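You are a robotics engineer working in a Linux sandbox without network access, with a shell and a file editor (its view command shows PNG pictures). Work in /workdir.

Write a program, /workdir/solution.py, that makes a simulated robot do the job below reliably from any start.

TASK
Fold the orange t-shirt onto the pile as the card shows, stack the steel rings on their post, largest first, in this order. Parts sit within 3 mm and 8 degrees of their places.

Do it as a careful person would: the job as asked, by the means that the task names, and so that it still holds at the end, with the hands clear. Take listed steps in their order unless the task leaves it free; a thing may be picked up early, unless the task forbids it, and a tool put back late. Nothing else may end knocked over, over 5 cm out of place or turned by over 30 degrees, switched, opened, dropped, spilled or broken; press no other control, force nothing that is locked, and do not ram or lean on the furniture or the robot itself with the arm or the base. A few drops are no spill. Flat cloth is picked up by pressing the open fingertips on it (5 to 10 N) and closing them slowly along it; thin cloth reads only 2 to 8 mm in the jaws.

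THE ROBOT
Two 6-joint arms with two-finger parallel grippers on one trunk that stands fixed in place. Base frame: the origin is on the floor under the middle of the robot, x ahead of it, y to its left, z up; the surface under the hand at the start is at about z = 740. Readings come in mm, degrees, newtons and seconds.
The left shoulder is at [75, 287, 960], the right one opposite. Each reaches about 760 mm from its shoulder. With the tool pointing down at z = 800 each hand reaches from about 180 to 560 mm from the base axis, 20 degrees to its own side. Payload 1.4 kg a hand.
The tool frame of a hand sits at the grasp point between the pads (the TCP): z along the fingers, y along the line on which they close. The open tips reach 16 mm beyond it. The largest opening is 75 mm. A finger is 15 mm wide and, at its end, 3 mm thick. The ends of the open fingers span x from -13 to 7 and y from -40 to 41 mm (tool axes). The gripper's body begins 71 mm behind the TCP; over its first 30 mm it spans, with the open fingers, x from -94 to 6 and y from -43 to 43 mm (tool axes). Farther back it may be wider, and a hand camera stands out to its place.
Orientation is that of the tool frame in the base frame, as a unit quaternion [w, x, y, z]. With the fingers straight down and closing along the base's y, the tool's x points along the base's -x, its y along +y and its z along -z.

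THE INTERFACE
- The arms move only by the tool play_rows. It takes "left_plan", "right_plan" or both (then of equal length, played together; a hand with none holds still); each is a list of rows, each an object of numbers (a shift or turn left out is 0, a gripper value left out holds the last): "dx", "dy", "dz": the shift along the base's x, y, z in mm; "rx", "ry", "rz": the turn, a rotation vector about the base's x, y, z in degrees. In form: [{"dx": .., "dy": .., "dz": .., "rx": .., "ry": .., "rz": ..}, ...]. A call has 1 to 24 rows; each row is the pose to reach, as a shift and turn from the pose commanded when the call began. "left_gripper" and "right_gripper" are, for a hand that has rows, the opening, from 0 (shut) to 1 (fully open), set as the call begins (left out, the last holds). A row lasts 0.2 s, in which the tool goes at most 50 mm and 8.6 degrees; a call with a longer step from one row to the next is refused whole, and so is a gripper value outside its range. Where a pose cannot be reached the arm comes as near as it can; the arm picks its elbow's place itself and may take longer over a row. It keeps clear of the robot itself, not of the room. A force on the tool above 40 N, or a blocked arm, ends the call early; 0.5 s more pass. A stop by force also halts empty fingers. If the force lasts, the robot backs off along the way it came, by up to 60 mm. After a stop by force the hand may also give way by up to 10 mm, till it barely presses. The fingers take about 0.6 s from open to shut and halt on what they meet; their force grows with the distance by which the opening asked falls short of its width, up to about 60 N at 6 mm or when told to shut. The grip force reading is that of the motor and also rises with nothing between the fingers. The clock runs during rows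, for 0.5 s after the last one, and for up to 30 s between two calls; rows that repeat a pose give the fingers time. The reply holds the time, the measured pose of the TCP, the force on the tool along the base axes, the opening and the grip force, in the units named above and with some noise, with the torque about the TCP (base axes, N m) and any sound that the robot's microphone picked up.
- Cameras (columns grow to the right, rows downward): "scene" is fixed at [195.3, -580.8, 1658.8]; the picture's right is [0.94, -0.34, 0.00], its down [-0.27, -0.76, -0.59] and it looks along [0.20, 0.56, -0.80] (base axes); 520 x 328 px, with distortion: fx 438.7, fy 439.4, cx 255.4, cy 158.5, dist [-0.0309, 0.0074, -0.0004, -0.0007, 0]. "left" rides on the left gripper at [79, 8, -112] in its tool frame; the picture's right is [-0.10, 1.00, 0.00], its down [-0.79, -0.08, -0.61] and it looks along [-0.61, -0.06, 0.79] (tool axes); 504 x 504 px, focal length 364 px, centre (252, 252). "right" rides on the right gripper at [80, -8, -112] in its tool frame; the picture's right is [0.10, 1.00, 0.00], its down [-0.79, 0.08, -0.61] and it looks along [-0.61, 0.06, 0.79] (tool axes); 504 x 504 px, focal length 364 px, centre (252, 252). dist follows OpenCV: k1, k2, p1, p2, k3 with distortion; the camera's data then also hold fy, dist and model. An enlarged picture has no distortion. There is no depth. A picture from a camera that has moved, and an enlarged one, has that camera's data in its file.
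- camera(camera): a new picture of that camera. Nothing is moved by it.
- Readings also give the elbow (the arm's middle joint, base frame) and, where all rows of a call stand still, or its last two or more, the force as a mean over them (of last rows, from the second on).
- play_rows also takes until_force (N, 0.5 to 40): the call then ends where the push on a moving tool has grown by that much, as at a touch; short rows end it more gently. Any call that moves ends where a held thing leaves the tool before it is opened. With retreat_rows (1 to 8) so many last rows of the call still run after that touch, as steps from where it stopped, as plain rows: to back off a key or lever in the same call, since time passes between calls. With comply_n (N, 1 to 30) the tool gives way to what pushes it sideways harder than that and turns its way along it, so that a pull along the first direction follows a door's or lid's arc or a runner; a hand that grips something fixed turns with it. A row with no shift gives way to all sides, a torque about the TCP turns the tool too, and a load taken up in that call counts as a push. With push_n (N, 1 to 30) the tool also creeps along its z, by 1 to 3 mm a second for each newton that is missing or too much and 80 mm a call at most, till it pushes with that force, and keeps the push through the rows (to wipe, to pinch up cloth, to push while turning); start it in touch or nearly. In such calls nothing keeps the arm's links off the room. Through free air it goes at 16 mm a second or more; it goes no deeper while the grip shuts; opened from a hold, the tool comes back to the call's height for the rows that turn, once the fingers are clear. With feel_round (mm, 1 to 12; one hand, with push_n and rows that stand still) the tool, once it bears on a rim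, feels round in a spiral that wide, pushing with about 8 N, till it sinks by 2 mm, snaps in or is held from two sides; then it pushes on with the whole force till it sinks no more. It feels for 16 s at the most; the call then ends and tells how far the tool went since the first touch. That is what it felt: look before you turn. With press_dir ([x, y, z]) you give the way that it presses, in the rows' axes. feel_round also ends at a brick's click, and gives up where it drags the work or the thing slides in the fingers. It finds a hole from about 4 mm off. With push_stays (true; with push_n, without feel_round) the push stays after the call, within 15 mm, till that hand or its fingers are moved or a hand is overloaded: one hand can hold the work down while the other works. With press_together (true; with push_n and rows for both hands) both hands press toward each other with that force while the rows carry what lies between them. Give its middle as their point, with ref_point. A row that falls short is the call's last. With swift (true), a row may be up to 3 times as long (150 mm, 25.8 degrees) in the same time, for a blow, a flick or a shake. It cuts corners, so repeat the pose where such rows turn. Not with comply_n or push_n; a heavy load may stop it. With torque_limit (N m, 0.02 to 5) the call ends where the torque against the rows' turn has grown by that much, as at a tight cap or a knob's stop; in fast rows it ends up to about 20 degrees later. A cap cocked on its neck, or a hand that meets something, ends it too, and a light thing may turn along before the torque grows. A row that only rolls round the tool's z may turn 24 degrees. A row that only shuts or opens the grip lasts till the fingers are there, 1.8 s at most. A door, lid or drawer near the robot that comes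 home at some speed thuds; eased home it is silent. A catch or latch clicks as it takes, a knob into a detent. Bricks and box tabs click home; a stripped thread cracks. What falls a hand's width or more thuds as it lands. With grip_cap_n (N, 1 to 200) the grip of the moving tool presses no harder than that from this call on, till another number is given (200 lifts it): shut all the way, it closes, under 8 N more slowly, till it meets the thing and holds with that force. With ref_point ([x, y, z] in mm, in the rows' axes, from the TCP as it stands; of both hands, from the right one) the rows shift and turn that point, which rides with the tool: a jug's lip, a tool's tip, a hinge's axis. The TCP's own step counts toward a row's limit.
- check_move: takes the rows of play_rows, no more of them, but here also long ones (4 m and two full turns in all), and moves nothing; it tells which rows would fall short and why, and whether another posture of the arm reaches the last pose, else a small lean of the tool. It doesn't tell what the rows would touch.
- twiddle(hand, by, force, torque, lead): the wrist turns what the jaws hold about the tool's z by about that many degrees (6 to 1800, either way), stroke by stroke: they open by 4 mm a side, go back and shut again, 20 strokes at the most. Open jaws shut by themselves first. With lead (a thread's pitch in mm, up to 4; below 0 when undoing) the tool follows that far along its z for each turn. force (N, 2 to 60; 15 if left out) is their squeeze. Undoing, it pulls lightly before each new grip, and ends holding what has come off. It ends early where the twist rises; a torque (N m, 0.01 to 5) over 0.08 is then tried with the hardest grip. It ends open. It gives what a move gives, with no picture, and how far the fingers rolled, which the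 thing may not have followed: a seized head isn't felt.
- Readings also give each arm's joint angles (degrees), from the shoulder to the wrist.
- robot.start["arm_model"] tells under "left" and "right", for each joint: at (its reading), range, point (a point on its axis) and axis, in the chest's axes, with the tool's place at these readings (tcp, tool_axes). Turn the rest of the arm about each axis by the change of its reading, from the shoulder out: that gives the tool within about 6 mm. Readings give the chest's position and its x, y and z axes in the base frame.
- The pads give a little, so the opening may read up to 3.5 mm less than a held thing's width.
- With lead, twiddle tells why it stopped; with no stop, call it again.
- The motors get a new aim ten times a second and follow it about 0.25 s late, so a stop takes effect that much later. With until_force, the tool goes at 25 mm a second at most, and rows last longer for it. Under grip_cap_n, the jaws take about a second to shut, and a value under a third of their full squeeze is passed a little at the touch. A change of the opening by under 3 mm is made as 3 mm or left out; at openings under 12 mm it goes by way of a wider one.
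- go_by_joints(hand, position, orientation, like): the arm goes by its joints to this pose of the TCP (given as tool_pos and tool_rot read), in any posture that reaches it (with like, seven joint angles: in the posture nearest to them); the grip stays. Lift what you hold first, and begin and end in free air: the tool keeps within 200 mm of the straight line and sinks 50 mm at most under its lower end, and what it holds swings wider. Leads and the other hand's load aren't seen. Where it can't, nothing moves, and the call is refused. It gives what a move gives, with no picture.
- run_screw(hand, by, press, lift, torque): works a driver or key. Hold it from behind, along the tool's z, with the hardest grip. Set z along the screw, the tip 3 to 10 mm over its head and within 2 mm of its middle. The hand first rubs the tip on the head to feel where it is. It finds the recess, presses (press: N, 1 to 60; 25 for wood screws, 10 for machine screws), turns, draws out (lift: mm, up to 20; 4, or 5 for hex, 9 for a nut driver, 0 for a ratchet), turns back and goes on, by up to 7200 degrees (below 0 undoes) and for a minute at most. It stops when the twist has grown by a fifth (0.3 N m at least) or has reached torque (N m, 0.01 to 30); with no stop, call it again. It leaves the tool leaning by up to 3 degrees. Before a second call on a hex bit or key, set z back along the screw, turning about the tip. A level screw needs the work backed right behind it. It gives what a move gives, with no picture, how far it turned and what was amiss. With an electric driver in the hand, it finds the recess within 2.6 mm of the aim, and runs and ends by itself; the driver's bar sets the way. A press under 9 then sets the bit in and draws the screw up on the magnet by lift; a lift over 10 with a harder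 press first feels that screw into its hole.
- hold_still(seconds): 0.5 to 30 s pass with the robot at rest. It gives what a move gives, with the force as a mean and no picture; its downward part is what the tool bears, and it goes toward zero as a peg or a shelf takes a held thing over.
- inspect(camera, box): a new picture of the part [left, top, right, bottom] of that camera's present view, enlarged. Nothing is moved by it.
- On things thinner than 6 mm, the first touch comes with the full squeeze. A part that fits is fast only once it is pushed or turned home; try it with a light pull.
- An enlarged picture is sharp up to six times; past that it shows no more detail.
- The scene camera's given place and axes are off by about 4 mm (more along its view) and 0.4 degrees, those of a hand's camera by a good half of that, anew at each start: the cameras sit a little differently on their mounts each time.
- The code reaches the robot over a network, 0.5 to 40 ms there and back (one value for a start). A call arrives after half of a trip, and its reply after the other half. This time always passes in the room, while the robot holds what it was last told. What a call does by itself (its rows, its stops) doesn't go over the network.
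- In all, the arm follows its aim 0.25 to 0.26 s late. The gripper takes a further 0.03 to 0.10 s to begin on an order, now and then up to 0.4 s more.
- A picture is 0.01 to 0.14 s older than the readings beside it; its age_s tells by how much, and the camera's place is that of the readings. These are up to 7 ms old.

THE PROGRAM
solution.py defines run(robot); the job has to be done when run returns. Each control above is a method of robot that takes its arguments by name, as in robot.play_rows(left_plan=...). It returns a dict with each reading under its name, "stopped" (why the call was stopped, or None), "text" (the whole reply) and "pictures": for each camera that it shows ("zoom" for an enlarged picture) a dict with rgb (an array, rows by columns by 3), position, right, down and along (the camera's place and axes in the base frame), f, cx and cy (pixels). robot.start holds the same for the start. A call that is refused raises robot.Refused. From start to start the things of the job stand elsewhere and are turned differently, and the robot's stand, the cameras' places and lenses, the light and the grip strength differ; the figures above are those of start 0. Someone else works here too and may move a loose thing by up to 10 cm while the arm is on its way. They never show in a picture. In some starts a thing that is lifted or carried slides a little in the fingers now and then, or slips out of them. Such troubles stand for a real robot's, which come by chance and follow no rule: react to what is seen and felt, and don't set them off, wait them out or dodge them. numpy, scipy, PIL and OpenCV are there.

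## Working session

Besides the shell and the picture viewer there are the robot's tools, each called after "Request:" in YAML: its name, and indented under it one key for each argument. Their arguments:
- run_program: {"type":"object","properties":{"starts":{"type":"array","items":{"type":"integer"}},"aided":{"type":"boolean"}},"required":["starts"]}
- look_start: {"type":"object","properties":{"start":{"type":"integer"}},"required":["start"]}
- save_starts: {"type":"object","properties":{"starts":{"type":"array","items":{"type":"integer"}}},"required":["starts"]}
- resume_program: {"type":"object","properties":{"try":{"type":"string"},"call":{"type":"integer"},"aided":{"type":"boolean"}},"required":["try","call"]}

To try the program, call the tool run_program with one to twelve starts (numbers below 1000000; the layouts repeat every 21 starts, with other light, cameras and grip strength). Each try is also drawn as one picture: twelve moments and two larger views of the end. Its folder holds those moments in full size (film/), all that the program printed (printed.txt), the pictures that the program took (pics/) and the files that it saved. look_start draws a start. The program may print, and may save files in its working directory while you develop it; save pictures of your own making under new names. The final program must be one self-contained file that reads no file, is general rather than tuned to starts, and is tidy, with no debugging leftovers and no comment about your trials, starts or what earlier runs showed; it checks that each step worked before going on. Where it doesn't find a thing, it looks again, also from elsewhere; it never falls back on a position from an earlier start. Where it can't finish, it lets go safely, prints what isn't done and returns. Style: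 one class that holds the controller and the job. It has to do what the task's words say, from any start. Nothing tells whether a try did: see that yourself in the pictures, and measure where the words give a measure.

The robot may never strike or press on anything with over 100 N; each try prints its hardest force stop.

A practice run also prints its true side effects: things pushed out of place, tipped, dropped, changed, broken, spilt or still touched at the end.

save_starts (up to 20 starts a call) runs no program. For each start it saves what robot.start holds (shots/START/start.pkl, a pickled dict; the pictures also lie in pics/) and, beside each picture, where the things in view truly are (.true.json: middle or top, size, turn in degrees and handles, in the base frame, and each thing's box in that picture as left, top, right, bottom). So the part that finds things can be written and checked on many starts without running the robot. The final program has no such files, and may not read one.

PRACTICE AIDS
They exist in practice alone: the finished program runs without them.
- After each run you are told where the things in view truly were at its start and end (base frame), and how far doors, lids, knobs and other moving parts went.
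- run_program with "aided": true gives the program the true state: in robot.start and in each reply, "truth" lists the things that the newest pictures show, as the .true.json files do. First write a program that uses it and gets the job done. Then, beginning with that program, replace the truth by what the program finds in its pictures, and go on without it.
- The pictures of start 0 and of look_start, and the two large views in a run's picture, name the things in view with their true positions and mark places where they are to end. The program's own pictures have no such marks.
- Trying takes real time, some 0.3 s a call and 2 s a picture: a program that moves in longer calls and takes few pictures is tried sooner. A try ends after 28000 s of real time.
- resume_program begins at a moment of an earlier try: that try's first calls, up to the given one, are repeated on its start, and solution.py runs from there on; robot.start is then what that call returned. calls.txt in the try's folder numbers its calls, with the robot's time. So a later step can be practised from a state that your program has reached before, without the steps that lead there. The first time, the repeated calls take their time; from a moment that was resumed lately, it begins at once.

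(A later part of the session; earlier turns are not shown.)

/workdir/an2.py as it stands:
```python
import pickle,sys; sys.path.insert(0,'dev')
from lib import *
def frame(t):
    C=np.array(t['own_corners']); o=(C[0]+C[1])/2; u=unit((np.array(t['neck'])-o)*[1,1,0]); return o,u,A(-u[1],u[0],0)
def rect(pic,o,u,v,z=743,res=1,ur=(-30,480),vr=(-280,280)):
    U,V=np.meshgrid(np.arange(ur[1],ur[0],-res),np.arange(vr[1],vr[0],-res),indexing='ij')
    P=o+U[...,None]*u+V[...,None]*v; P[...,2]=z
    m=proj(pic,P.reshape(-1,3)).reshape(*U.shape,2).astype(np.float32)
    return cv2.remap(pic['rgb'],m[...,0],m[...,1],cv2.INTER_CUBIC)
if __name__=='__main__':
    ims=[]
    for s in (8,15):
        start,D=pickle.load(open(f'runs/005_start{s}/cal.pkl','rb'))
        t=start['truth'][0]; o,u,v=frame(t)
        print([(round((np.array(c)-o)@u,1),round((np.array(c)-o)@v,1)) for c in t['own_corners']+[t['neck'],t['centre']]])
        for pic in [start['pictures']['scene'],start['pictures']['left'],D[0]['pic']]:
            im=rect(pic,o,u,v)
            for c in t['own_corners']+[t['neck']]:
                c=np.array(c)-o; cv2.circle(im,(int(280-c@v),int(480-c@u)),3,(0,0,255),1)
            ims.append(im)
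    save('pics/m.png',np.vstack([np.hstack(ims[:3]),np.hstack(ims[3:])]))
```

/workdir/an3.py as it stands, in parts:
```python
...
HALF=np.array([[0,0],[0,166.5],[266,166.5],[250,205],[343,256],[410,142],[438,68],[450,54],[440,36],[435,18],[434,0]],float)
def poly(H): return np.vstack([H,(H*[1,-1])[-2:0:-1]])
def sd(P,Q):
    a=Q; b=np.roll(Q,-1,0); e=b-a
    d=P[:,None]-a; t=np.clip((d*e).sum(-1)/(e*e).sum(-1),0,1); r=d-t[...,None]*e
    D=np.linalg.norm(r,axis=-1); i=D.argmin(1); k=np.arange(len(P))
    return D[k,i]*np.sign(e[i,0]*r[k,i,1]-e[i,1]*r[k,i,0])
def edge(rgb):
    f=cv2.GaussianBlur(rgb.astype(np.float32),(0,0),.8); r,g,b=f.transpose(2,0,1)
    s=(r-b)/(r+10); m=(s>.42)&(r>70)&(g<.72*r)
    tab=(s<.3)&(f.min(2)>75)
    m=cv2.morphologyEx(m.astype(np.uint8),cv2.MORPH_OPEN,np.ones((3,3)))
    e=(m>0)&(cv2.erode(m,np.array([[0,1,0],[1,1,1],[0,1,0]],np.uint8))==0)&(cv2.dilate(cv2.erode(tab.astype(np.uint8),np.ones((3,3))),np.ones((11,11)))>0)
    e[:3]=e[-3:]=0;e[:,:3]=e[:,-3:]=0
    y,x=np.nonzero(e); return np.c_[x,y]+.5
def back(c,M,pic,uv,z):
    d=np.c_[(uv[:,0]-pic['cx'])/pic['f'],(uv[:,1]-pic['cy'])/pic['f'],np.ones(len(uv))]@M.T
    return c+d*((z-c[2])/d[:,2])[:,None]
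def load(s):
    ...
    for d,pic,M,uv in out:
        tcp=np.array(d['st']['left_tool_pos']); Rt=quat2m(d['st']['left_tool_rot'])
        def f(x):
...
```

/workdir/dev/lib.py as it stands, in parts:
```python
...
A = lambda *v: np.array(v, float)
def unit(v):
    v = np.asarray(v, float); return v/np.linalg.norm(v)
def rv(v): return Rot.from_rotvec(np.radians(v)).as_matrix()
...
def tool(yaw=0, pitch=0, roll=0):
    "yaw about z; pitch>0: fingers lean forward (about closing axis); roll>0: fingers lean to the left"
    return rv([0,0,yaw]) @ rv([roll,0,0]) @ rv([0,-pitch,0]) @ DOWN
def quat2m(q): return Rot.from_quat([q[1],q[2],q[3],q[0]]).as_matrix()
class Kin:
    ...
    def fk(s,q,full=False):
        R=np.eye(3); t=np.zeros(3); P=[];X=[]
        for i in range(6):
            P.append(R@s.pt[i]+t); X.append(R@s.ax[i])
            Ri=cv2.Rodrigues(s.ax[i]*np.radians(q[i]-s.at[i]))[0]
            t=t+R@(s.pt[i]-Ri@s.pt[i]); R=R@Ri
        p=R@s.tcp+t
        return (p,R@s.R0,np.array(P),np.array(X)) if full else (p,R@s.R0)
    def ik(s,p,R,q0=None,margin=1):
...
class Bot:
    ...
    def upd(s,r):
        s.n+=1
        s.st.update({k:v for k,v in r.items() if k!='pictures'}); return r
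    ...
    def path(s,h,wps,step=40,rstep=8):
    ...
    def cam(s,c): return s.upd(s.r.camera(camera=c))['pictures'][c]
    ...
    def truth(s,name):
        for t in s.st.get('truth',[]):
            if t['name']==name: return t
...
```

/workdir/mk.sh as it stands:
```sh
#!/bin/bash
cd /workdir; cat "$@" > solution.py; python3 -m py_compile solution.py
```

```bash
cd /workdir; cat > an8.py <<'E'
import pickle,sys; sys.path.insert(0,'dev')
from lib import *
np.set_printoptions(precision=2)
R_=[]
for s in (0,8,12,15):
    start,D=pickle.load(open(f'runs/005_start{s}/cal.pkl','rb'))
    for hi,h in enumerate(('left','right')):
        if s==15 and h=='right': continue
        K=Kin(start['arm_model'][h],np.array(start['chest position'])); qp=K.at.copy()
        for n,d in enumerate(D):
            if d['h']!=h: continue
            q=np.array(d['st'][h+'_joint angles'])[K.idx]; p,R,P,X=K.fk(q,True)
            ms=[(1,(P[1]+P[2])/2,1.2),(2,(P[2]+P[3])/2,1.0),(3,(P[3]+P[5])/2,.45),(4,P[5],.4),(5,p+R@A(-35,0,-95),.7)]
            tau=np.array([sum(m*np.cross(c-P[j],[0,0,-9.81e-3])@X[j] for k,c,m in ms if k>=j) for j in range(6)])
            qc,e=K.ik(*d['cmd'],q); R_.append((hi,n%2,q-qp,qc-q,tau,q,s)); qp=q
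H,odd,dq,L,T,Q,S=[np.array(x) for x in zip(*R_)]
im=np.full((700,1560,3),255,np.uint8)
for j in range(6):
    for row,(x,lo,hi) in enumerate(((np.clip(dq[:,j],-15,15),-16,16),(Q[:,j],Q[:,j].min(),Q[:,j].max()))):
        x0=j*260; y0=row*350+175
        for k in range(-3,4): cv2.line(im,(x0,y0-45*k),(x0+250,y0-45*k),(0,0,0) if k==0 else (220,220,220))
        for a,b,hh,o in zip(x,L[:,j],H,odd): cv2.circle(im,(int(x0+250*(a-lo)/(hi-lo)),int(y0-45*b)),2,(0,0,255) if hh else (255,0,0),-1 if o else 1)
cv2.imwrite('pics/m.png',im)
E
python3 an8.py
```

```text
(no output)
```

View /workdir/pics/m.png

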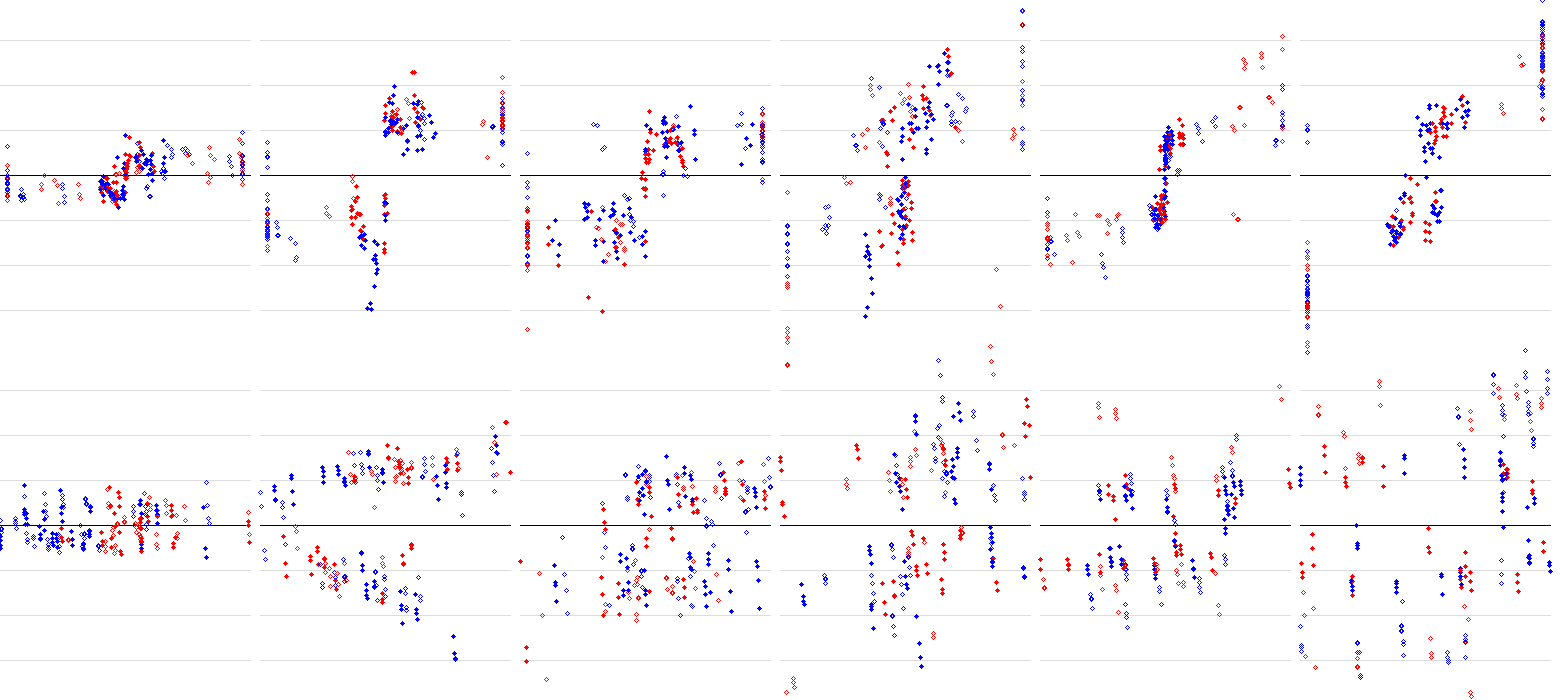

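```bash
cd /workdir; cat > dev/mot.py <<'E'
def angle(R): return np.degrees(Rot.from_matrix(R).as_rotvec())
def between(a,b,t):
    return a[0]+(b[0]-a[0])*t, rv(angle(b[1]@a[1].T)*t)@a[1]
class Bot2(Bot):
    def __init__(s,robot):
        Bot.__init__(s,robot)
        s.K={h:Kin(robot.start['arm_model'][h],np.array(robot.start['chest position'])) for h in ('left','right')} if 'arm_model' in robot.start else None
        s.qc={h:s.q(h) for h in s.K}; s.aim={h:s.K[h].fk(s.q(h)) for h in s.K}
    def q(s,h): return np.array(s.st[h+'_joint angles'])[[0,1,3,4,5,6]]
    def now(s,h): return s.K[h].fk(s.q(h))
    def band(s,q):
        k=max(q[1],-10)
        return -A(.3,.65+.03*k,1.2,1.1,1.0,1.2),A(.3,1.05+.011*k,1.0,1.2,1.0,1.2)
    def line(s,h,wps,step=25,rstep=5):
        a=s.aim[h]; out=[]
        for p,R in wps:
            b=(np.array(p,float),a[1] if R is None else R)
            n=max(1,int(np.ceil(np.linalg.norm(b[0]-a[0])/step)),int(np.ceil(np.linalg.norm(angle(b[1]@a[1].T))/rstep)))
            out+=[between(a,b,k/n) for k in range(1,n+1)]; a=b
        return out
    def send(s,qs,grip=None,**kw):
        "qs: commanded joint rows per hand"
        n=max(len(v) for v in qs.values())
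        seq={h:[s.qc[h]]+v+[v[-1]]*(n-len(v)) for h,v in qs.items()}; fine={h:[] for h in qs}
        for i in range(n):
            m=1
            for h,v in seq.items():
                a,b=s.K[h].fk(v[i]),s.K[h].fk(v[i+1])
                m=max(m,int(np.ceil(np.linalg.norm(a[0]-b[0])/46)),int(np.ceil(np.linalg.norm(angle(a[1]@b[1].T))/8.2)))
            for h,v in seq.items(): fine[h]+=[v[i]+(v[i+1]-v[i])*k/m for k in range(1,m+1)]
        n=len(fine[h])
        for i in range(0,n,24):
            a={}
            for h,v in fine.items():
                p0,R0=s.K[h].fk(s.qc[h]); rows=[]
                for q in v[i:i+24]:
                    p,R=s.K[h].fk(q)
                    rows.append(dict(zip(('dx','dy','dz','rx','ry','rz'),map(float,np.r_[p-p0,angle(R@R0.T)]))))
                a[h+'_plan']=rows
                if grip and h in grip: a[h+'_gripper']=float(grip[h])
            r=s.upd(s.r.play_rows(**a,**kw))
            for h,v in fine.items(): s.qc[h]=v[min(i+23,n-1)]
            if r['stopped']:
                print('STOP',r['stopped'])
                for h in qs: s.qc[h]=s.q(h); s.aim[h]=s.now(h)
                break
        return r
    def follow(s,paths,grip=None,hold=0,**kw):
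        qs={}
        for h,pa in paths.items():
            q=s.q(h); lag=s.qc[h]-q; qs[h]=[]
            for p,R in pa:
                q2,e=s.K[h].ik(p,R,q)
                if e>2: print('UNREACH',h,p,round(e,1),q2)
                lo,hi=s.band(q2); lag=np.clip(lag+8*(q2-q),lo,hi); q=q2
                qs[h].append(np.clip(q+lag,s.K[h].rng[:,0]+.3,s.K[h].rng[:,1]-.3))
            qs[h]+=[qs[h][-1]]*hold; s.aim[h]=pa[-1]
        return s.send(qs,grip,**kw)
    def move(s,h,p,R=None,step=30,rstep=6,grip=None,hold=0,**kw):
        return s.follow({h:s.line(h,[(p,R)],step,rstep)},None if grip is None else {h:grip},hold,**kw)
    def settle(s,h,tol=1.5,n=3):
        for _ in range(n):
            p,R=s.now(h)
            if np.linalg.norm(p-s.aim[h][0])<tol and np.linalg.norm(angle(R@s.aim[h][1].T))<.8*tol: break
            q=s.q(h); qt,_=s.K[h].ik(*s.aim[h],q); err=qt-q; lag=s.qc[h]-q; lo,hi=s.band(q)
            new=np.where(err>0,np.maximum(lag,.8*hi),np.minimum(lag,.8*lo))
            s.send({h:[np.where(np.abs(err)>A(.08,.12,.12,.15,.15,.3),qt+new,s.qc[h])]})
    def wait(s,h,n=1,grip=None): return s.send({h:[s.qc[h]]*n},None if grip is None else {h:grip})
    def nudge(s,h,d,n=1,grip=None,hold=0):
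        p,R=s.K[h].fk(s.qc[h]); qs=[s.K[h].ik(p+np.array(d)*k/n,R,s.qc[h],.3)[0] for k in range(1,n+1)]
        return s.send({h:qs+[qs[-1]]*hold},None if grip is None else {h:grip})
    def log(s,tag,h='left'):
        st=s.st; p,R=s.now(h)
        print(f"[{s.n}] {tag} t={st['clock']} rt={time.time()-s.t0:.0f} p={p} err={p-s.aim[h][0]} {angle(R@s.aim[h][1].T)} lag={s.qc[h]-s.q(h)} F={st[h+'_force']} o={st[h+'_opening']}",flush=True)
def quiet():
    import sys; sys.stdout=open('log.txt','w',buffering=1)
def startno(): return int(os.getcwd().split('start')[1].split('_')[0])
E
cat > dev/e3.py <<'E'
import pickle
def run(robot):
    quiet()
    b=Bot2(robot); D=[]; K=b.K
    def rec(h,pic=None):
        D.append(dict(h=h,qc=b.qc[h],st={k:v for k,v in b.st.items() if k not in('pictures','arm_model')},pic=pic))
    rs=np.random.RandomState(startno())
    C=np.array(b.truth('orange t-shirt')['own_corners']); N=np.array(b.truth('orange t-shirt')['neck'])
    for h in ('left','right'):
        n=0
        while n<(30 if h=='left' else 14):
            if h=='left':
                p=A(rs.uniform(250,600),rs.uniform(30,520),rs.uniform(790,1060)); tg=[(C[2]+N)/2-[60,0,0],(C[3]+N)/2-[60,0,0],C[2]-[60,60,0],C[3]-[60,-60,0]]
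            else:
                p=A(rs.uniform(280,560),rs.uniform(-150,150),rs.uniform(860,1040)); tg=[C[3]-[60,-60,0]]
            R=tool(rs.uniform(-110,110),rs.uniform(-25,30),rs.uniform(-20,20))
            c=p+R@A(79,0,-112); v=R@unit([-.36,0,.93]); hit=c+v*(740-c[2])/v[2]
            if min(np.linalg.norm(hit-t) for t in tg)>60: continue
            pa=b.line(h,[(p,R)],60,15); q=b.q(h); ok=True
            for pp,RR in pa[::-1][:1]+pa:
                q,e=K[h].ik(pp,RR,q,5)
                if e>1: ok=False;break
            if not ok: continue
            n+=1
            b.move(h,p,R,hold=2); b.log('move',h); b.settle(h); b.log('settle',h); rec(h,b.cam(h))
        if h=='left': b.move(h,A(300,480,1000),tool(30))
    pickle.dump((robot.start,D),open('cal.pkl','wb'))
E
./mk.sh dev/lib.py dev/mot.py dev/e3.py
```

```text
(no output)
```

Request:
run_program:
  starts: [4,9,14]
  aided: true

```text
start 4: the program ran to its end; ended at 236 s after 180 calls; force stops 0; side effects: none; picture: runs/006_start4/film.png
truly, at the start (base frame, mm): orange t-shirt middle [446.0, 179.0, 742.0], its own corners (two of the hem, then the upper outer ends) [[228.0, -4.0, 742.0], [203.0, 328.0, 742.0], [542.0, 440.0, 743.0], [580.0, -64.0, 743.0]], the middle of its top edge [648.0, 195.0, 742.0], 100% lying open; large ballast ring middle [530.0, -280.0, 746.0], turned -90.0 degrees; medium ballast ring middle [640.0, -117.0, 746.0], turned 70.0 degrees; small ballast ring middle [604.0, -238.0, 746.0], turned 67.0 degrees; tiny ballast ring middle [541.0, -379.0, 746.0], turned 68.0 degrees; probe box middle [280.0, -460.0, 755.0], turned -87.0 degrees; gauge block box middle [370.0, -460.0, 754.0], turned -94.0 degrees; brown carton left bottom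 flap middle [300.0, -660.0, 748.0], turned to 0.0 degrees (shut 90.0, open 0.0); brown carton front bottom flap middle [296.0, -695.0, 742.0], turned to 0.0 degrees (shut 90.0, open 0.0); brown carton left wall middle [385.0, -660.0, 748.0], turned to 2.0 degrees (shut 90.0, open 0.0); load cell box middle [460.0, -460.0, 760.0], turned -85.0 degrees; folded orange t-shirt middle [341.0, -236.0, 771.0], turned -87.0 degrees; brown carton middle [385.0, -695.0, 742.0], turned -90.0 degrees; folded orange t-shirt middle [352.0, -230.0, 750.0], turned -90.0 degrees; brown carton left top flap middle [470.0, -660.0, 748.0], turned to 0.0 degrees (shut 90.0, open 0.0); brown carton front top flap middle [474.0, -695.0, 742.0], turned to 0.0 degrees (shut 90.0, open 0.0)
truly, at the end (base frame, mm): orange t-shirt middle [446.0, 179.0, 742.0], its own corners (two of the hem, then the upper outer ends) [[228.0, -4.0, 742.0], [203.0, 328.0, 742.0], [542.0, 440.0, 743.0], [580.0, -64.0, 743.0]], the middle of its top edge [648.0, 195.0, 742.0], 100% lying open; large ballast ring middle [530.0, -280.0, 746.0], turned -90.0 degrees; medium ballast ring middle [640.0, -117.0, 746.0], turned 70.0 degrees; small ballast ring middle [604.0, -238.0, 746.0], turned 67.0 degrees; tiny ballast ring middle [541.0, -379.0, 746.0], turned 68.0 degrees; folded orange t-shirt middle [341.0, -236.0, 771.0], turned -87.0 degrees; folded orange t-shirt middle [352.0, -230.0, 750.0], turned -90.0 degrees; folding card middle [776.0, -248.0, 834.0], turned -91.0 degrees
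truly, parts that move: brown carton left bottom flap turns from 90 (shut) to 0 (open) degrees: 0 at the start, 0 to 0 on the way, 0 at the end; brown carton front bottom flap turns from 90 (shut) to 0 (open) degrees: 0 at the start, 0 to 0 on the way, 0 at the end; brown carton left wall turns from 90 (shut) to 0 (open) degrees: 2 at the start, 2 to 2 on the way, 2 at the end; brown carton left top flap turns from 90 (shut) to 0 (open) degrees: 0 at the start, 0 to 0 on the way, 0 at the end; brown carton front top flap turns from 90 (shut) to 0 (open) degrees: 0 at the start, 0 to 0 on the way, 0 at the end

start 9: the program ran to its end; ended at 217 s after 179 calls; force stops 0; side effects: none; picture: runs/006_start9/film.png
truly, at the start (base frame, mm): orange t-shirt middle [412.0, 244.0, 742.0], its own corners (two of the hem, then the upper outer ends) [[181.0, 78.0, 742.0], [180.0, 411.0, 742.0], [527.0, 497.0, 743.0], [527.0, -8.0, 743.0]], the middle of its top edge [615.0, 244.0, 742.0], 100% lying open; large ballast ring middle [488.0, -303.0, 746.0], turned 11.0 degrees; medium ballast ring middle [598.0, -114.0, 746.0], turned 55.0 degrees; small ballast ring middle [600.0, -321.0, 746.0], turned -139.0 degrees; tiny ballast ring middle [522.0, -193.0, 746.0], turned 9.0 degrees; probe box middle [230.0, -410.0, 755.0], turned -87.0 degrees; gauge block box middle [320.0, -410.0, 754.0], turned -94.0 degrees; brown carton left bottom flap middle [250.0, -610.0, 748.0], turned to 0.0 degrees (shut 90.0, open 0.0); brown carton left wall middle [335.0, -610.0, 748.0], turned to 2.0 degrees (shut 90.0, open 0.0); brown carton front bottom flap middle [246.0, -645.0, 742.0], turned to 0.0 degrees (shut 90.0, open 0.0); load cell box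 middle [410.0, -410.0, 760.0], turned -85.0 degrees; brown carton middle [335.0, -645.0, 742.0], turned -90.0 degrees; brown carton left top flap middle [420.0, -610.0, 748.0], turned to 0.0 degrees (shut 90.0, open 0.0); brown carton front top flap middle [424.0, -645.0, 742.0], turned to 0.0 degrees (shut 90.0, open 0.0); folded orange t-shirt middle [289.0, -177.0, 771.0], turned -85.0 degrees; folded orange t-shirt middle [301.0, -169.0, 750.0], turned -88.0 degrees
truly, at the end (base frame, mm): orange t-shirt middle [412.0, 244.0, 742.0], its own corners (two of the hem, then the upper outer ends) [[181.0, 78.0, 742.0], [180.0, 411.0, 742.0], [527.0, 497.0, 743.0], [527.0, -8.0, 743.0]], the middle of its top edge [615.0, 244.0, 742.0], 100% lying open; large ballast ring middle [488.0, -303.0, 746.0], turned 11.0 degrees; medium ballast ring middle [598.0, -114.0, 746.0], turned 55.0 degrees; small ballast ring middle [600.0, -321.0, 746.0], turned -139.0 degrees; tiny ballast ring middle [522.0, -193.0, 746.0], turned 9.0 degrees; folded orange t-shirt middle [289.0, -177.0, 771.0], turned -85.0 degrees; folded orange t-shirt middle [301.0, -169.0, 750.0], turned -88.0 degrees; folding card middle [740.0, -171.0, 834.0], turned -94.0 degrees; load cell box middle [410.0, -410.0, 760.0], turned -85.0 degrees
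truly, parts that move: brown carton left bottom flap turns from 90 (shut) to 0 (open) degrees: 0 at the start, 0 to 0 on the way, 0 at the end; brown carton left wall turns from 90 (shut) to 0 (open) degrees: 2 at the start, 2 to 2 on the way, 2 at the end; brown carton front bottom flap turns from 90 (shut) to 0 (open) degrees: 0 at the start, 0 to 0 on the way, 0 at the end; brown carton left top flap turns from 90 (shut) to 0 (open) degrees: 0 at the start, 0 to 0 on the way, 0 at the end; brown carton front top flap turns from 90 (shut) to 0 (open) degrees: 0 at the start, 0 to 0 on the way, 0 at the end; brown carton back bottom flap turns from 90 (shut) to 0 (open) degrees: 0 at the start, 0 to 0 on the way, 0 at the end

start 14: the program ran to its end; ended at 236 s after 171 calls; force stops 0; side effects: none; picture: runs/006_start14/film.png
truly, at the start (base frame, mm): orange t-shirt middle [409.0, 221.0, 742.0], its own corners (two of the hem, then the upper outer ends) [[189.0, 40.0, 742.0], [167.0, 373.0, 742.0], [507.0, 481.0, 743.0], [540.0, -23.0, 743.0]], the middle of its top edge [611.0, 234.0, 742.0], 100% lying open; large ballast ring middle [552.0, -105.0, 746.0], turned 111.0 degrees; medium ballast ring middle [530.0, -307.0, 746.0], turned 14.0 degrees; small ballast ring middle [604.0, -299.0, 746.0], turned 34.0 degrees; tiny ballast ring middle [606.0, -206.0, 746.0], turned -111.0 degrees; probe box middle [230.0, -410.0, 755.0], turned -87.0 degrees; gauge block box middle [320.0, -410.0, 754.0], turned -94.0 degrees; brown carton left bottom flap middle [250.0, -610.0, 748.0], turned to 0.0 degrees (shut 90.0, open 0.0); brown carton left wall middle [335.0, -610.0, 748.0], turned to 2.0 degrees (shut 90.0, open 0.0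); brown carton front bottom flap middle [246.0, -645.0, 742.0], turned to 0.0 degrees (shut 90.0, open 0.0); load cell box middle [410.0, -410.0, 760.0], turned -85.0 degrees; brown carton middle [335.0, -645.0, 742.0], turned -90.0 degrees; brown carton left top flap middle [420.0, -610.0, 748.0], turned to 0.0 degrees (shut 90.0, open 0.0); folded orange t-shirt middle [290.0, -202.0, 771.0], turned -89.0 degrees; folded orange t-shirt middle [300.0, -198.0, 750.0], turned -92.0 degrees; brown carton front top flap middle [424.0, -645.0, 742.0], turned to 0.0 degrees (shut 90.0, open 0.0)
truly, at the end (base frame, mm): orange t-shirt middle [409.0, 221.0, 742.0], its own corners (two of the hem, then the upper outer ends) [[189.0, 40.0, 742.0], [167.0, 373.0, 742.0], [507.0, 481.0, 743.0], [540.0, -23.0, 743.0]], the middle of its top edge [611.0, 234.0, 742.0], 100% lying open; large ballast ring middle [552.0, -105.0, 746.0], turned 111.0 degrees; medium ballast ring middle [530.0, -307.0, 746.0], turned 14.0 degrees; small ballast ring middle [604.0, -299.0, 746.0], turned 34.0 degrees; tiny ballast ring middle [606.0, -206.0, 746.0], turned -111.0 degrees; folded orange t-shirt middle [290.0, -202.0, 771.0], turned -89.0 degrees; folded orange t-shirt middle [300.0, -198.0, 750.0], turned -92.0 degrees; load cell box middle [410.0, -410.0, 760.0], turned -85.0 degrees; gauge block box middle [320.0, -410.0, 754.0], turned -94.0 degrees; folding card middle [749.0, -177.0, 834.0], turned -91.0 degrees; address label middle [560.0, -430.0, 815.0], turned -90.0 degrees; probe box middle [230.0, -410.0, 755.0], turned -87.0 degrees; label feeder middle [586.0, -430.0, 777.0], turned -90.0 degrees
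truly, parts that move: brown carton left bottom flap turns from 90 (shut) to 0 (open) degrees: 0 at the start, 0 to 0 on the way, 0 at the end; brown carton left wall turns from 90 (shut) to 0 (open) degrees: 2 at the start, 2 to 2 on the way, 2 at the end; brown carton front bottom flap turns from 90 (shut) to 0 (open) degrees: 0 at the start, 0 to 0 on the way, 0 at the end; brown carton left top flap turns from 90 (shut) to 0 (open) degrees: 0 at the start, 0 to 0 on the way, 0 at the end; brown carton front top flap turns from 90 (shut) to 0 (open) degrees: 0 at the start, 0 to 0 on the way, 0 at the end
```

```bash
cd /workdir; ls runs; cut -c1-135 runs/006_start9/log.txt | head -20; grep -c . runs/006*/log.txt; grep STOP runs/006*/log.txt
```

```text
002_start0
003_start0
004_start5
005_start0
005_start12
005_start15
005_start8
006_start14
006_start4
006_start9
[1] move t=3.7 rt=5 p=[442.2 375.6 892.2] err=[ 0.4  1.4 -2.1] [-0.1 -0.1  0.6] lag=[-0.1  1.  -1.3 -0.7  1.   0.8] F=[-2.9, -1.5, -0.5
[2] settle t=4.4 rt=6 p=[441.4 374.  893.5] err=[-0.4 -0.2 -0.9] [ 0.1  0.3 -0.1] lag=[ 0.2 -1.2 -1.1  0.8  0.9 -0.8] F=[-1.1, 0.9, -2.
[4] move t=9.3 rt=13 p=[ 415.9  242.6 1024.4] err=[-1.4 -0.8 -0.6] [ 0.2  0.6 -0.3] lag=[ 0.1  0.9 -0.9  0.6 -1.  -1.1] F=[-2.6, 1.5, -
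[5] settle t=10.1 rt=15 p=[ 418.2  243.9 1024. ] err=[ 0.9  0.5 -1. ] [ 0.1  0.  -0.4] lag=[-0.1 -1.   0.7 -0.8 -0.9 -0.7] F=[3.0, -1.4
[8] move t=16.4 rt=25 p=[ 426.6   69.9 1000.9] err=[ 1.5 -1.  -2.7] [0.2 0.3 0.7] lag=[ 0.2 -1.8  1.1 -0.9 -1.2  0.4] F=[3.4, -1.6, 0.7
[9] settle t=17.1 rt=26 p=[ 424.4   71.6 1004. ] err=[-0.6  0.7  0.4] [-0.1  0.   0.2] lag=[-0.2 -1.5  0.7  1.  -1.1 -1.1] F=[2.8, -0.7
[11] move t=18.7 rt=29 p=[445.8  53.2 960.7] err=[-1.8  1.  -2.3] [ 0.4  0.5 -0.5] lag=[ 0.3  1.1 -1.   0.6  0.9 -0.7] F=[-3.8, 1.3, -1
[14] settle t=20.9 rt=32 p=[447.4  52.  965.1] err=[-0.1 -0.3  2.1] [-0.2 -0.3 -0. ] lag=[ 0.3 -1.4 -1.3  1.1 -1.  -1. ] F=[0.6, 0.0, -
[16] move t=24.3 rt=38 p=[394.7 395.4 944.5] err=[-1.   3.5 -3.3] [ 0.2  0.5 -0.1] lag=[ 0.1 -0.2  0.9 -0.9  0.7 -0.6] F=[1.0, 0.7, 1.2
[19] settle t=26.4 rt=42 p=[395.3 391.6 946.5] err=[-0.4 -0.2 -1.2] [-0.1  0.1 -0.2] lag=[ 0.4 -1.3 -1.1 -0.9 -0.7 -0.7] F=[-0.4, 1.1, 
[21] move t=29.8 rt=48 p=[379.2 289.1 981.1] err=[-1.9  1.1 -0.9] [ 0.3  0.4 -0.5] lag=[ 0.3  1.2 -1.5  1.   0.8 -0.7] F=[-2.1, 0.1, -0
[24] settle t=31.9 rt=51 p=[380.2 287.9 981.7] err=[-1.  -0.1 -0.2] [-0.1  0.4 -0.1] lag=[ 0.3 -1.1  1.3  0.6 -0.7 -0.8] F=[2.1, 0.6, 0
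[26] move t=34.9 rt=56 p=[440.6 434.7 795.6] err=[-3.2  0.6 -2. ] [-0.3  0.8  0.7] lag=[ 0.   1.4 -1.3  0.8 -1.   0.8] F=[-4.0, -2.9, 0
[28] settle t=36.5 rt=59 p=[444.2 434.3 798.3] err=[0.4 0.1 0.6] [-0.1 -0.2 -0.3] lag=[ 0.2 -2.1  0.8  1.  -0.9 -0.6] F=[4.9, 3.6, -1.8
[30] move t=40.4 rt=65 p=[390.8 184.7 997.1] err=[-1.3  0.3 -1. ] [ 0.2  0.6 -0.6] lag=[ 0.3 -1.4 -0.9  0.6 -0.9 -0.7] F=[-0.7, 0.6, -2
[31] settle t=41.1 rt=66 p=[392.2 184.  998.4] err=[ 0.1 -0.5  0.4] [-0.1  0.1 -0.1] lag=[ 0.3 -1.6  1.1 -1.1 -0.9  1. ] F=[3.4, -0.1, 
[33] move t=45.5 rt=73 p=[ 400.3  223.6 1030.2] err=[ 1.8  0.7 -2.9] [ 0.3  0.4 -0.1] lag=[ 0.1 -1.3  1.1 -1.1  1.  -0.8] F=[2.3, -1.7,
[34] settle t=46.2 rt=75 p=[ 399.   223.4 1032.8] err=[ 0.5  0.6 -0.3] [ 0.  -0.2 -0. ] lag=[ 0.3 -1.2  0.9 -0.8  1.   1.1] F=[2.3, -0.
[36] move t=51.1 rt=81 p=[392.2 333.1 921.9] err=[ 0.6 -0.5 -1.6] [-0.3 -0.   0.3] lag=[-0.3  0.8  0.8 -0.7 -0.8  0.8] F=[0.6, -0.4, 1.
[39] settle t=53.3 rt=84 p=[392.9 334.4 923.8] err=[1.2 0.7 0.2] [ 0.2 -0.2  0.1] lag=[-0.3 -0.6 -0.8 -1.   0.7  1. ] F=[-1.0, -0.8, -0
runs/006_start14/log.txt:88
runs/006_start4/log.txt:88
runs/006_start9/log.txt:88
```

```bash
cd /workdir; cat > an6.py <<'E'
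from an3 import *
data=[]
free=[(1,1),(2,0),(2,1),(3,0),(3,1),(4,0),(4,1),(5,0),(5,1),(6,0),(6,1),(7,0),(7,1),(8,0),(9,0),(10,0)]
def tmpl(x):
    H=HALF.copy()
    for (i,j),v in zip(free,x): H[i,j]+=v
    return H
for si,s in enumerate((4,9,14)):
    start,D=pickle.load(open(f'runs/006_start{s}/cal.pkl','rb')); o,u,v=frame(start['truth'][0])
    for d in D:
        h=d['h']; K=Kin(start['arm_model'][h],np.array(start['chest position']))
        pic=d['pic']; M=np.c_[pic['right'],pic['down'],pic['along']]; uv=edge(pic['rgb'])
        P=back(pic['position'],M,pic,uv,743.5)-o
        uv=uv[(np.abs(sd(np.c_[P@u,P@v],poly(HALF)))<50)&((P@v>-200)|(P@u>230))&(np.linalg.norm(P+o-pic['position'],axis=1)<600)]
        if len(uv)<200: continue
        uv=uv[np.linspace(0,len(uv)-1,200).astype(int)]
        q=np.array(d['st'][h+'_joint angles'])[K.idx]; p,R,P,X=K.fk(q,True)
        tcp=np.array(d['st'][h+'_tool_pos']); Rt=quat2m(d['st'][h+'_tool_rot'])
        ms=[(1,(P[1]+P[2])/2,1.2),(2,(P[2]+P[3])/2,1.0),(3,(P[3]+P[5])/2,.45),(4,P[5],.4),(5,p+R@A(-35,0,-95),.7)]
        tau=np.array([sum(m*np.cross(c-P[j],[0,0,-9.81e-3])@X[j] for k,c,m in ms if k>=j) for j in range(6)])
        def g(x):
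            R=rv(x[3:6]); c=tcp+x[:3]+R@(pic['position']-tcp); P=back(c,R@M,pic,uv+x[23:25],743.5+x[22])
            w=364*(c[2]-743)/np.linalg.norm(P-c,axis=1)**2; P=P-o
            return (sd(np.c_[P@u,P@v],poly(tmpl(x[6:22]))))*w+x[25]
        f=lambda x: np.r_[g(np.r_[x,np.zeros(20)]),x[:3]/5,x[3:]/3]
        r=least_squares(f,np.zeros(6),loss='soft_l1',f_scale=5); r=least_squares(f,r.x,loss='cauchy',f_scale=1.5)
        x=np.r_[r.x,np.zeros(20)]; e=g(x); Jx=np.array([(g(x+.05*d_)-g(x-.05*d_))/.1 for d_ in np.eye(26)]).T; ok=np.abs(e)<4
        if ok.mean()<.7: continue
        data.append(dict(si=si*2+(h=='right'),x=r.x,Jx=Jx[ok],y=(Jx@x-e)[ok],Rt=Rt,J=np.vstack([np.cross(X,p-P).T*np.pi/180,X.T]),tau=tau,sg=np.clip((d['qc']-q)/A(.3,1.15,1.05,1.,1.,1.)*2,-1,1),q=q,h=h,tcp=tcp))
pickle.dump(data,open('cal_l.pkl','wb')); print(len(data))
E
python3 an6.py; cat > an7.py <<'E'
import pickle,numpy as np
np.set_printoptions(precision=2,suppress=True,linewidth=150)
data=[d for d in pickle.load(open('cal_l.pkl','rb')) if d['h']=='left']
for d in data:
    Q,R=np.linalg.qr(d['Jx']); d['A']=R/14; d['b']=Q.T@d['y']/14
def cols(d):
    c={}; q=np.radians(d['q']); J=d['J']; T=np.kron(np.eye(2),d['Rt'])
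    for j in range(6):
        for k in range(6):
            c[f'j{j}_q{k}']=J[:,j]*(q[k]-[0,.3,1.5,1,1.57,0][k])
        c[f'j{j}_sin']=J[:,j]*np.sin(q[j]); c[f'j{j}_cos']=J[:,j]*np.cos(q[j]); c[f'j{j}_tau']=J[:,j]*d['tau'][j]; c[f'j{j}_sg']=J[:,j]*d['sg'][j]; c[f'j{j}_sgt']=J[:,j]*np.tanh(d['tau'][j]/.03)
        c[f'tool{j}']=T[:,j]; c[f'base{j}']=np.eye(6)[:,j]
    b={f's{s}j{j}':J[:,j]*(d['si']==s) for s in (0,2,4) for j in range(6)}
    b.update({f's{s}t{j}':T[:,j]*(d['si']==s)*(.3 if j<3 else .05) for s in (0,2,4) for j in range(6)})
    return b,c
B,C=zip(*[cols(d) for d in data]); y=np.concatenate([d['b'] for d in data])
col=lambda L,k: np.concatenate([d['A'][:,:6]@l[k] for d,l in zip(data,L)])
X0=np.c_[np.array([col(B,k) for k in B[0]]).T,np.vstack([d['A'][:,6:] for d in data])]; cand={k:col(C,k) for k in C[0]}; sel=[]
def fit(ks):
    X=np.c_[X0,np.array([cand[k] for k in ks]).T] if ks else X0
    x=np.linalg.solve(X.T@X+.1*np.eye(X.shape[1]),X.T@y); return x,np.sqrt(np.sum((X@x-y)**2)/len(data))
print(len(data),fit([])[1])
for it in range(10):
    sc=sorted((fit(sel+[k])[1],k) for k in cand if k not in sel); sel.append(sc[0][1]); print([(k,float(round(e,2))) for e,k in sc[:4]])
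x,e=fit(sel); print(x[:36].reshape(6,6),x[36:56],dict(zip(sel,x[56:].round(2).tolist())))
E
python3 an7.py
```

```text
131
89 8.823044735161474
[('j3_q2', 8.57), ('j0_sin', 8.57), ('tool2', 8.58), ('j0_q0', 8.58)]
[('j0_sin', 8.25), ('j0_q0', 8.27), ('tool2', 8.4), ('j4_q0', 8.41)]
[('j1_q1', 8.06), ('j1_sin', 8.09), ('j1_tau', 8.17), ('j2_q1', 8.18)]
[('tool0', 7.99), ('j0_cos', 8.0), ('j4_q0', 8.01), ('tool2', 8.02)]
[('j4_q0', 7.91), ('j0_cos', 7.91), ('base4', 7.93), ('j5_q4', 7.95)]
[('j0_cos', 7.85), ('j5_q3', 7.87), ('j4_sin', 7.87), ('tool3', 7.87)]
[('j4_q3', 7.81), ('tool3', 7.81), ('j5_q4', 7.81), ('j4_sin', 7.81)]
[('j0_q3', 7.76), ('j5_q4', 7.77), ('j4_sin', 7.77), ('tool3', 7.77)]
[('j5_q4', 7.72), ('j4_sin', 7.73), ('j2_q0', 7.74), ('j2_tau', 7.74)]
[('j2_tau', 7.68), ('j5_sgt', 7.68), ('j4_sin', 7.68), ('tool3', 7.68)]
[[  5.01   4.31  -0.06  -5.32  -1.56  -2.84]
 [  4.88   3.7    1.12  -6.02  -2.09   0.15]
 [  6.06  -0.87   7.83 -13.92   1.03  -3.54]
 [ -5.47  -5.63  -4.44   1.86  11.77   0.87]
 [  3.03  -0.8  -11.66   0.04  12.15   0.11]
 [ -1.24  10.11  31.74  14.13 -30.92  -1.16]] [ -1.44   8.3  -15.66  12.95 -19.56   7.65 -25.79  -9.92  -5.17  -9.53  -6.62  -8.46  -6.79  -6.94  -7.68  -6.53   9.91  -0.22   7.05   1.87] {'j3_q2': -6.28, 'j0_sin': -7.23, 'j1_q1': -5.01, 'tool0': -12.27, 'j4_q0': 1.51, 'j0_cos': -4.8, 'j4_q3': 2.28, 'j0_q3': 1.43, 'j5_q4': -3.57, 'j2_tau': 0.4}
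```

```bash
cd /workdir; python3 - <<'E'
import re
s=open('an7.py').read()
s=s.replace("""    x=np.linalg.solve(X.T@X+.1*np.eye(X.shape[1]),X.T@y); return x,np.sqrt(np.sum((X@x-y)**2)/len(data))""",
"""    w=np.ones(len(y))
    for it in range(8):
        x=np.linalg.solve((X.T*w)@X+.02*np.eye(X.shape[1]),X.T@(w*y)); e=np.linalg.norm((X@x-y).reshape(len(data),-1),axis=1); w=np.repeat(1/(1+(e/1.)**2),26)
    global E_; E_=e
    return x,np.sqrt(np.expm1(np.mean(np.log1p(e**2))))""")
s+="\nprint(E_)\n"
open('an7.py','w').write(s)
E
python3 an7.py
```

```text
89 2.28542554840977
[('j1_q0', 2.23), ('j2_q0', 2.23), ('j4_q0', 2.24), ('base4', 2.24)]
[('j4_q0', 2.17), ('base0', 2.17), ('base4', 2.19), ('j0_sg', 2.19)]
[('j0_sg', 2.12), ('j4_cos', 2.14), ('j4_q4', 2.14), ('j4_sg', 2.14)]
[('j4_sg', 2.08), ('j4_cos', 2.09), ('j4_q4', 2.09), ('j4_tau', 2.09)]
[('j1_sg', 2.04), ('base0', 2.05), ('tool2', 2.06), ('j4_cos', 2.06)]
[('base0', 2.01), ('tool2', 2.02), ('j4_cos', 2.02), ('j4_q4', 2.02)]
[('tool2', 1.99), ('j4_cos', 1.99), ('j4_q4', 1.99), ('tool0', 2.0)]
[('j2_q2', 1.97), ('j2_sg', 1.97), ('j2_cos', 1.97), ('j1_sin', 1.97)]
[('j2_sg', 1.96), ('j5_sg', 1.96), ('j0_sin', 1.96), ('j0_q0', 1.96)]
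[('j5_sg', 1.95), ('j0_sin', 1.95), ('j0_q0', 1.95), ('j3_sg', 1.95)]
[[-0.19 -0.08  0.46  0.75 -0.52 -2.18]
 [-0.55 -0.22  0.84  0.1  -1.75  0.01]
 [ 2.   -2.1   2.48 -3.54  3.06 -3.24]
 [-1.5  -4.39  0.68  3.14 -1.94  0.67]
 [ 4.84  1.5  -2.54  0.07  4.31 -0.19]
 [ 1.78  0.37  0.51 -0.6  -2.75  0.11]] [ 0.14 -3.18  0.46 -2.69 -1.16  0.84  6.98 -1.68  3.83 -0.3   0.35  0.89 -0.73  0.72  0.92  0.84  1.05 -0.4   0.61  1.22] {'j1_q0': 0.34, 'j4_q0': 0.67, 'j0_sg': -0.13, 'j4_sg': -0.11, 'j1_sg': -0.09, 'base0': 5.84, 'tool2': -4.49, 'j2_q2': -0.24, 'j2_sg': -0.03, 'j5_sg': -0.11}
[  2.39   0.85   0.64   0.8    1.16   0.65   0.64   0.9    8.22   9.88   0.92   2.04   1.48   0.46   1.8    0.64   0.54   0.57   1.15   0.7    2.38
   1.17   0.64   0.91   0.75   0.92   0.89   0.54   0.83   0.94   0.74   0.42   0.71   0.9    0.6    1.16   2.45   0.76   0.65   0.48   0.79   0.84
   1.68   1.9    0.58   1.67   0.69   0.61   1.66   0.53   1.63   0.82   1.34   0.79   1.31   0.74   0.94   0.62   0.89   0.49   7.59  11.27   3.88
   5.2    2.61   1.     1.27  10.25   8.1    7.02   3.19   3.03   7.55  16.32   8.65 136.99   2.07   1.75   2.09   2.19  13.67   3.8    2.63   2.58
   5.32   4.12   4.11   0.7    4.62]
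```

```bash
cd /workdir; cat > an9.py <<'E'
import pickle,numpy as np
np.set_printoptions(precision=1,suppress=True,linewidth=170)
data=pickle.load(open('cal_l.pkl','rb'))
for si in (2,4):
  for d in sorted([d for d in data if d['si']==si],key=lambda d:d['q'][5]):
    C=np.linalg.inv(d['Jx'][:,:6].T@d['Jx'][:,:6]/50+1e-6*np.eye(6)); sg=np.sqrt(np.diag(C))
    if sg[:3].max()<9: print(si,d['q'].round(0),d['tcp'].round(0),d['x'][:3],d['x'][3:],sg[:3].max().round(1),sg[3:].max().round(1),np.std(d['Jx'][:,:6]@d['x']-d['y']).round(1))
E
python3 an9.py
```

```text
2 [  -9.   26.   95.   53.  101. -107.] [457. 438. 901.] [  3.9   4.9 -10.1] [-5.6  0.7 -0. ] 4.4 1.9 1.2
2 [  -4.   41.   84.   43.   94. -104.] [547. 383. 843.] [-16.8  10.6   6.4] [-7.6 -7.6  0.3] 5.4 2.6 0.7
2 [ -6.  44.  74.  69. 114. -85.] [464. 450. 884.] [ 7.4 -0.5 -7.9] [-2.5  2.2  0.2] 9.0 3.6 1.0
2 [-20.  46.  80.  58.  70. -84.] [462. 427. 801.] [ 4.3 -3.5 -2.1] [-2.6 -0.2  0.5] 2.0 0.8 1.2
2 [ 26.  48.  75.  53.  90. -80.] [494. 140. 810.] [-2.1  2.2  1.8] [1.8 0.2 2. ] 8.6 3.2 0.7
2 [-22.  44.  75.  56.  80. -32.] [456. 458. 837.] [ 4.8 -3.2 -2.6] [-2.9 -0.2  1.1] 4.0 1.3 1.2
2 [ -5.  27. 106.  40. 103. -25.] [402. 387. 837.] [ 2.9 -0.1 -5.1] [-2.7 -0.   0.2] 6.6 1.4 0.8
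2 [-20.  35. 102.  23.  90. -12.] [452. 456. 796.] [ 0.5 -2.2  2.5] [-3.6  1.6  0.1] 3.2 1.0 0.7
2 [-16.  29.  85.  53.  74.  -7.] [460. 370. 907.] [-3.2  6.  -6.1] [-3.6 -2.1 -1.3] 6.6 2.1 1.0
2 [ -8.   0. 119.  34.  86.   2.] [392. 334. 923.] [ 0.6  2.1 -3.1] [-2.8  0.1 -1.4] 8.2 1.7 0.7
2 [-25.  46.  63.  73.  83.   9.] [441. 449. 882.] [9.1 2.  0.3] [-4.3  1.   0.6] 6.8 2.8 0.8
2 [ 35.  69.  35.  81. 109.  30.] [454.  63. 818.] [ 3.5  2.1 -2.7] [0.3 2.1 1.3] 4.4 1.4 1.1
2 [-10.  20. 101.  42. 100.  31.] [442. 374. 894.] [ 1.4  3.  -5.3] [-3.5 -0.5 -0.5] 7.8 2.4 0.7
2 [21. 41. 76. 61. 96. 44.] [444. 140. 858.] [ 1.1 -3.9 -1.2] [-0.1  1.9  0.8] 5.7 1.8 0.9
4 [ -8.  34.  65.  78.  92. -76.] [471. 403. 965.] [-0.3  1.2 -4.3] [ 1.4 -5.9 -4.8] 7.2 1.7 0.9
4 [-10.   7. 112.  47. 104. -74.] [379. 438. 933.] [7.9 1.5 0. ] [ 1.4 -3.2 -5. ] 6.5 1.0 0.9
4 [-16.  16. 113.  31.  88. -53.] [415. 432. 869.] [ 7.2 -0.2  1.9] [ 3.4 -4.6 -4.6] 4.4 1.2 1.0
4 [-16.  27.  74.  79.  76. -38.] [406. 387. 966.] [ 5.8  9.1 -9.3] [ 2.  -5.9 -5.6] 5.1 1.1 0.9
4 [ -2.  12. 111.  39.  96. -19.] [405. 346. 896.] [ 6.2  5.7 -0.2] [ 2.7 -5.5 -4.6] 6.1 1.6 0.6
4 [ -3.  20. 120.  17.  86. -11.] [433. 315. 824.] [118.2  67.4 -78. ] [-11.3 -26.9 -43.3] 6.6 1.7 0.9
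4 [-10.  31. 109.  21. 113.  82.] [484. 398. 803.] [-5.   3.1  7.8] [ 0.6 -2.  -5. ] 4.2 2.3 0.8
```

```bash
cd /workdir; cat > reach.py <<'E'
import pickle,sys; sys.path.insert(0,'dev')
from lib import *
st=pickle.load(open('shots/0/start.pkl','rb'))
K={h:Kin(st['arm_model'][h],np.array(st['chest position'])) for h in ('left','right')}
def ok(h,p,R,m=3):
    for q0 in (A(0,30,85,60,90,0),):
        q,e=K[h].ik(np.array(p,float),R,q0,m)
        if e<1: return q
if __name__=='__main__':
  for yaw in (0,90,-90):
    for pitch in (-30,-20,-10):
        for roll in (0,10):
            for z in range(1200,900,-10):
                R=rv([0,-roll,0])@tool(yaw,pitch); v=R@unit([-.37,0,.93]); c=A(410,280,740)-v*(z+110-740)/-v[2]; p=c-R@A(79,8,-112)
                q=ok('left',p,R)
                if q is not None: print(yaw,pitch,roll,'cam',c,'tcp',p,q); break
  # minimal outward lean on the table
  for h in ('left','right'):
    print(h)
    for y in range(550,-451,-100):
        row=[]
        for x in range(180,701,50):
            b=A(60,300 if h=='left' else -300); az=np.degrees(np.arctan2(y-b[1],x-b[0])); r='  -'
            for pitch in range(0,70,5):
                if ok(h,A(x,y,756),tool(az,pitch)) is not None: r=f'{pitch:3d}'; break
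            row.append(r)
        print(f'{y:5d}',*row)
E
python3 reach.py
```

```text
0 -20 10 cam [ 343.8  280.  1060. ] tcp [402.1 272.  936. ] [ 3.9 36.2 69.4 84.4 89.3  3.8]
0 -10 0 cam [ 343.8  280.  1060. ] tcp [402.1 272.  936. ] [ 3.9 36.2 69.4 84.4 89.3  3.8]
0 -10 10 cam [ 254.8  280.  1130. ] tcp [ 333.8  272.  1018. ] [ 5.  10.9 84.  85.  90.   5. ]
90 -30 0 cam [ 410.   332.5 1100. ] tcp [418.  345.  963.5] [-24.9  32.3  77.3  84.1  63.   61.8]
90 -30 10 cam [ 337.7  340.8 1150. ] tcp [ 369.3  353.2 1017. ] [-31.2  16.7  87.7  84.3  59.6  53.7]
90 -20 0 cam [ 410.   268.5 1130. ] tcp [418.  304.4 997.7] [-16.   24.1  77.   84.6  70.8  73. ]
90 -20 10 cam [ 332.4  266.8 1180. ] tcp [ 363.3  302.7 1051.1] [-19.9   5.3  89.   83.4  67.8  68.7]
90 -10 0 cam [ 410.   199.3 1130. ] tcp [ 418.   257.6 1006. ] [-4.8 19.8 77.6 83.4 80.  85.1]
90 -10 10 cam [ 330.7  185.4 1190. ] tcp [ 360.1  243.8 1069.3] [-3.4 -0.1 87.3 83.4 79.4 86.6]
-90 -30 0 cam [ 410.   230.4 1080. ] tcp [402.  218.  943.5] [ 30.7  34.6  78.5  83.3 115.5 -55.5]
-90 -30 10 cam [ 341.2  222.2 1130. ] tcp [357.1 209.8 994.2] [ 37.5  20.3  88.2  83.7 119.2 -46.6]
-90 -20 0 cam [ 410.   291.2 1120. ] tcp [402.  255.3 987.7] [ 22.7  24.3  79.2  84.6 108.4 -66. ]
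-90 -20 10 cam [ 334.2  292.9 1170. ] tcp [ 349.3  257.  1038.4] [ 28.1   6.7  90.5  83.9 112.3 -60. ]
-90 -10 0 cam [ 410.   360.7 1130. ] tcp [ 402.   302.4 1006. ] [ 11.5  17.7  80.4  83.8  99.8 -78.3]
-90 -10 10 cam [ 330.7  374.6 1190. ] tcp [ 344.3  316.2 1066.5] [ 12.3  -2.   89.8  84.6 101.9 -77.7]
left
  550   0   0   0   0   0   0   0  10  20  35  45
  450   0   0   0   0   0   0   0   5  15  25  35
  350   0   0   0   0   0   0   0   0  10  20  35
  250   0   0   0   0   0   0   0   0  10  20  35
  150   0   0   0   0   0   0   0   5  15  25  35
   50   0   0   0   0   0   0   0  10  20  35  45
  -50   0   0   0   0   0   5  15  25  35  45  60
 -150   0   0   5  10  15  25  30  40  50  65   -
 -250  20  20  25  30  35  45  50  65   -   -   -
 -350  45  45  50  55  65   -   -   -   -   -   -
 -450   -   -   -   -   -   -   -   -   -   -   -
right
  550   -   -   -   -   -   -   -   -   -   -   -
  450   -   -   -   -   -   -   -   -   -   -   -
  350  45  45  50  55  65   -   -   -   -   -   -
  250  20  20  25  30  35  45  50  65   -   -   -
  150   0   0   5  10  15  25  30  40  50  65   -
   50   0   0   0   0   0   5  15  25  35  45  60
  -50   0   0   0   0   0   0   0  10  20  35  45
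 -150   0   0   0   0   0   0   0   5  15  25  35
 -250   0   0   0   0   0   0   0   0  10  20  35
 -350   0   0   0   0   0   0   0   0  10  20  35
 -450   0   0   0   0   0   0   0   5  15  25  35
```

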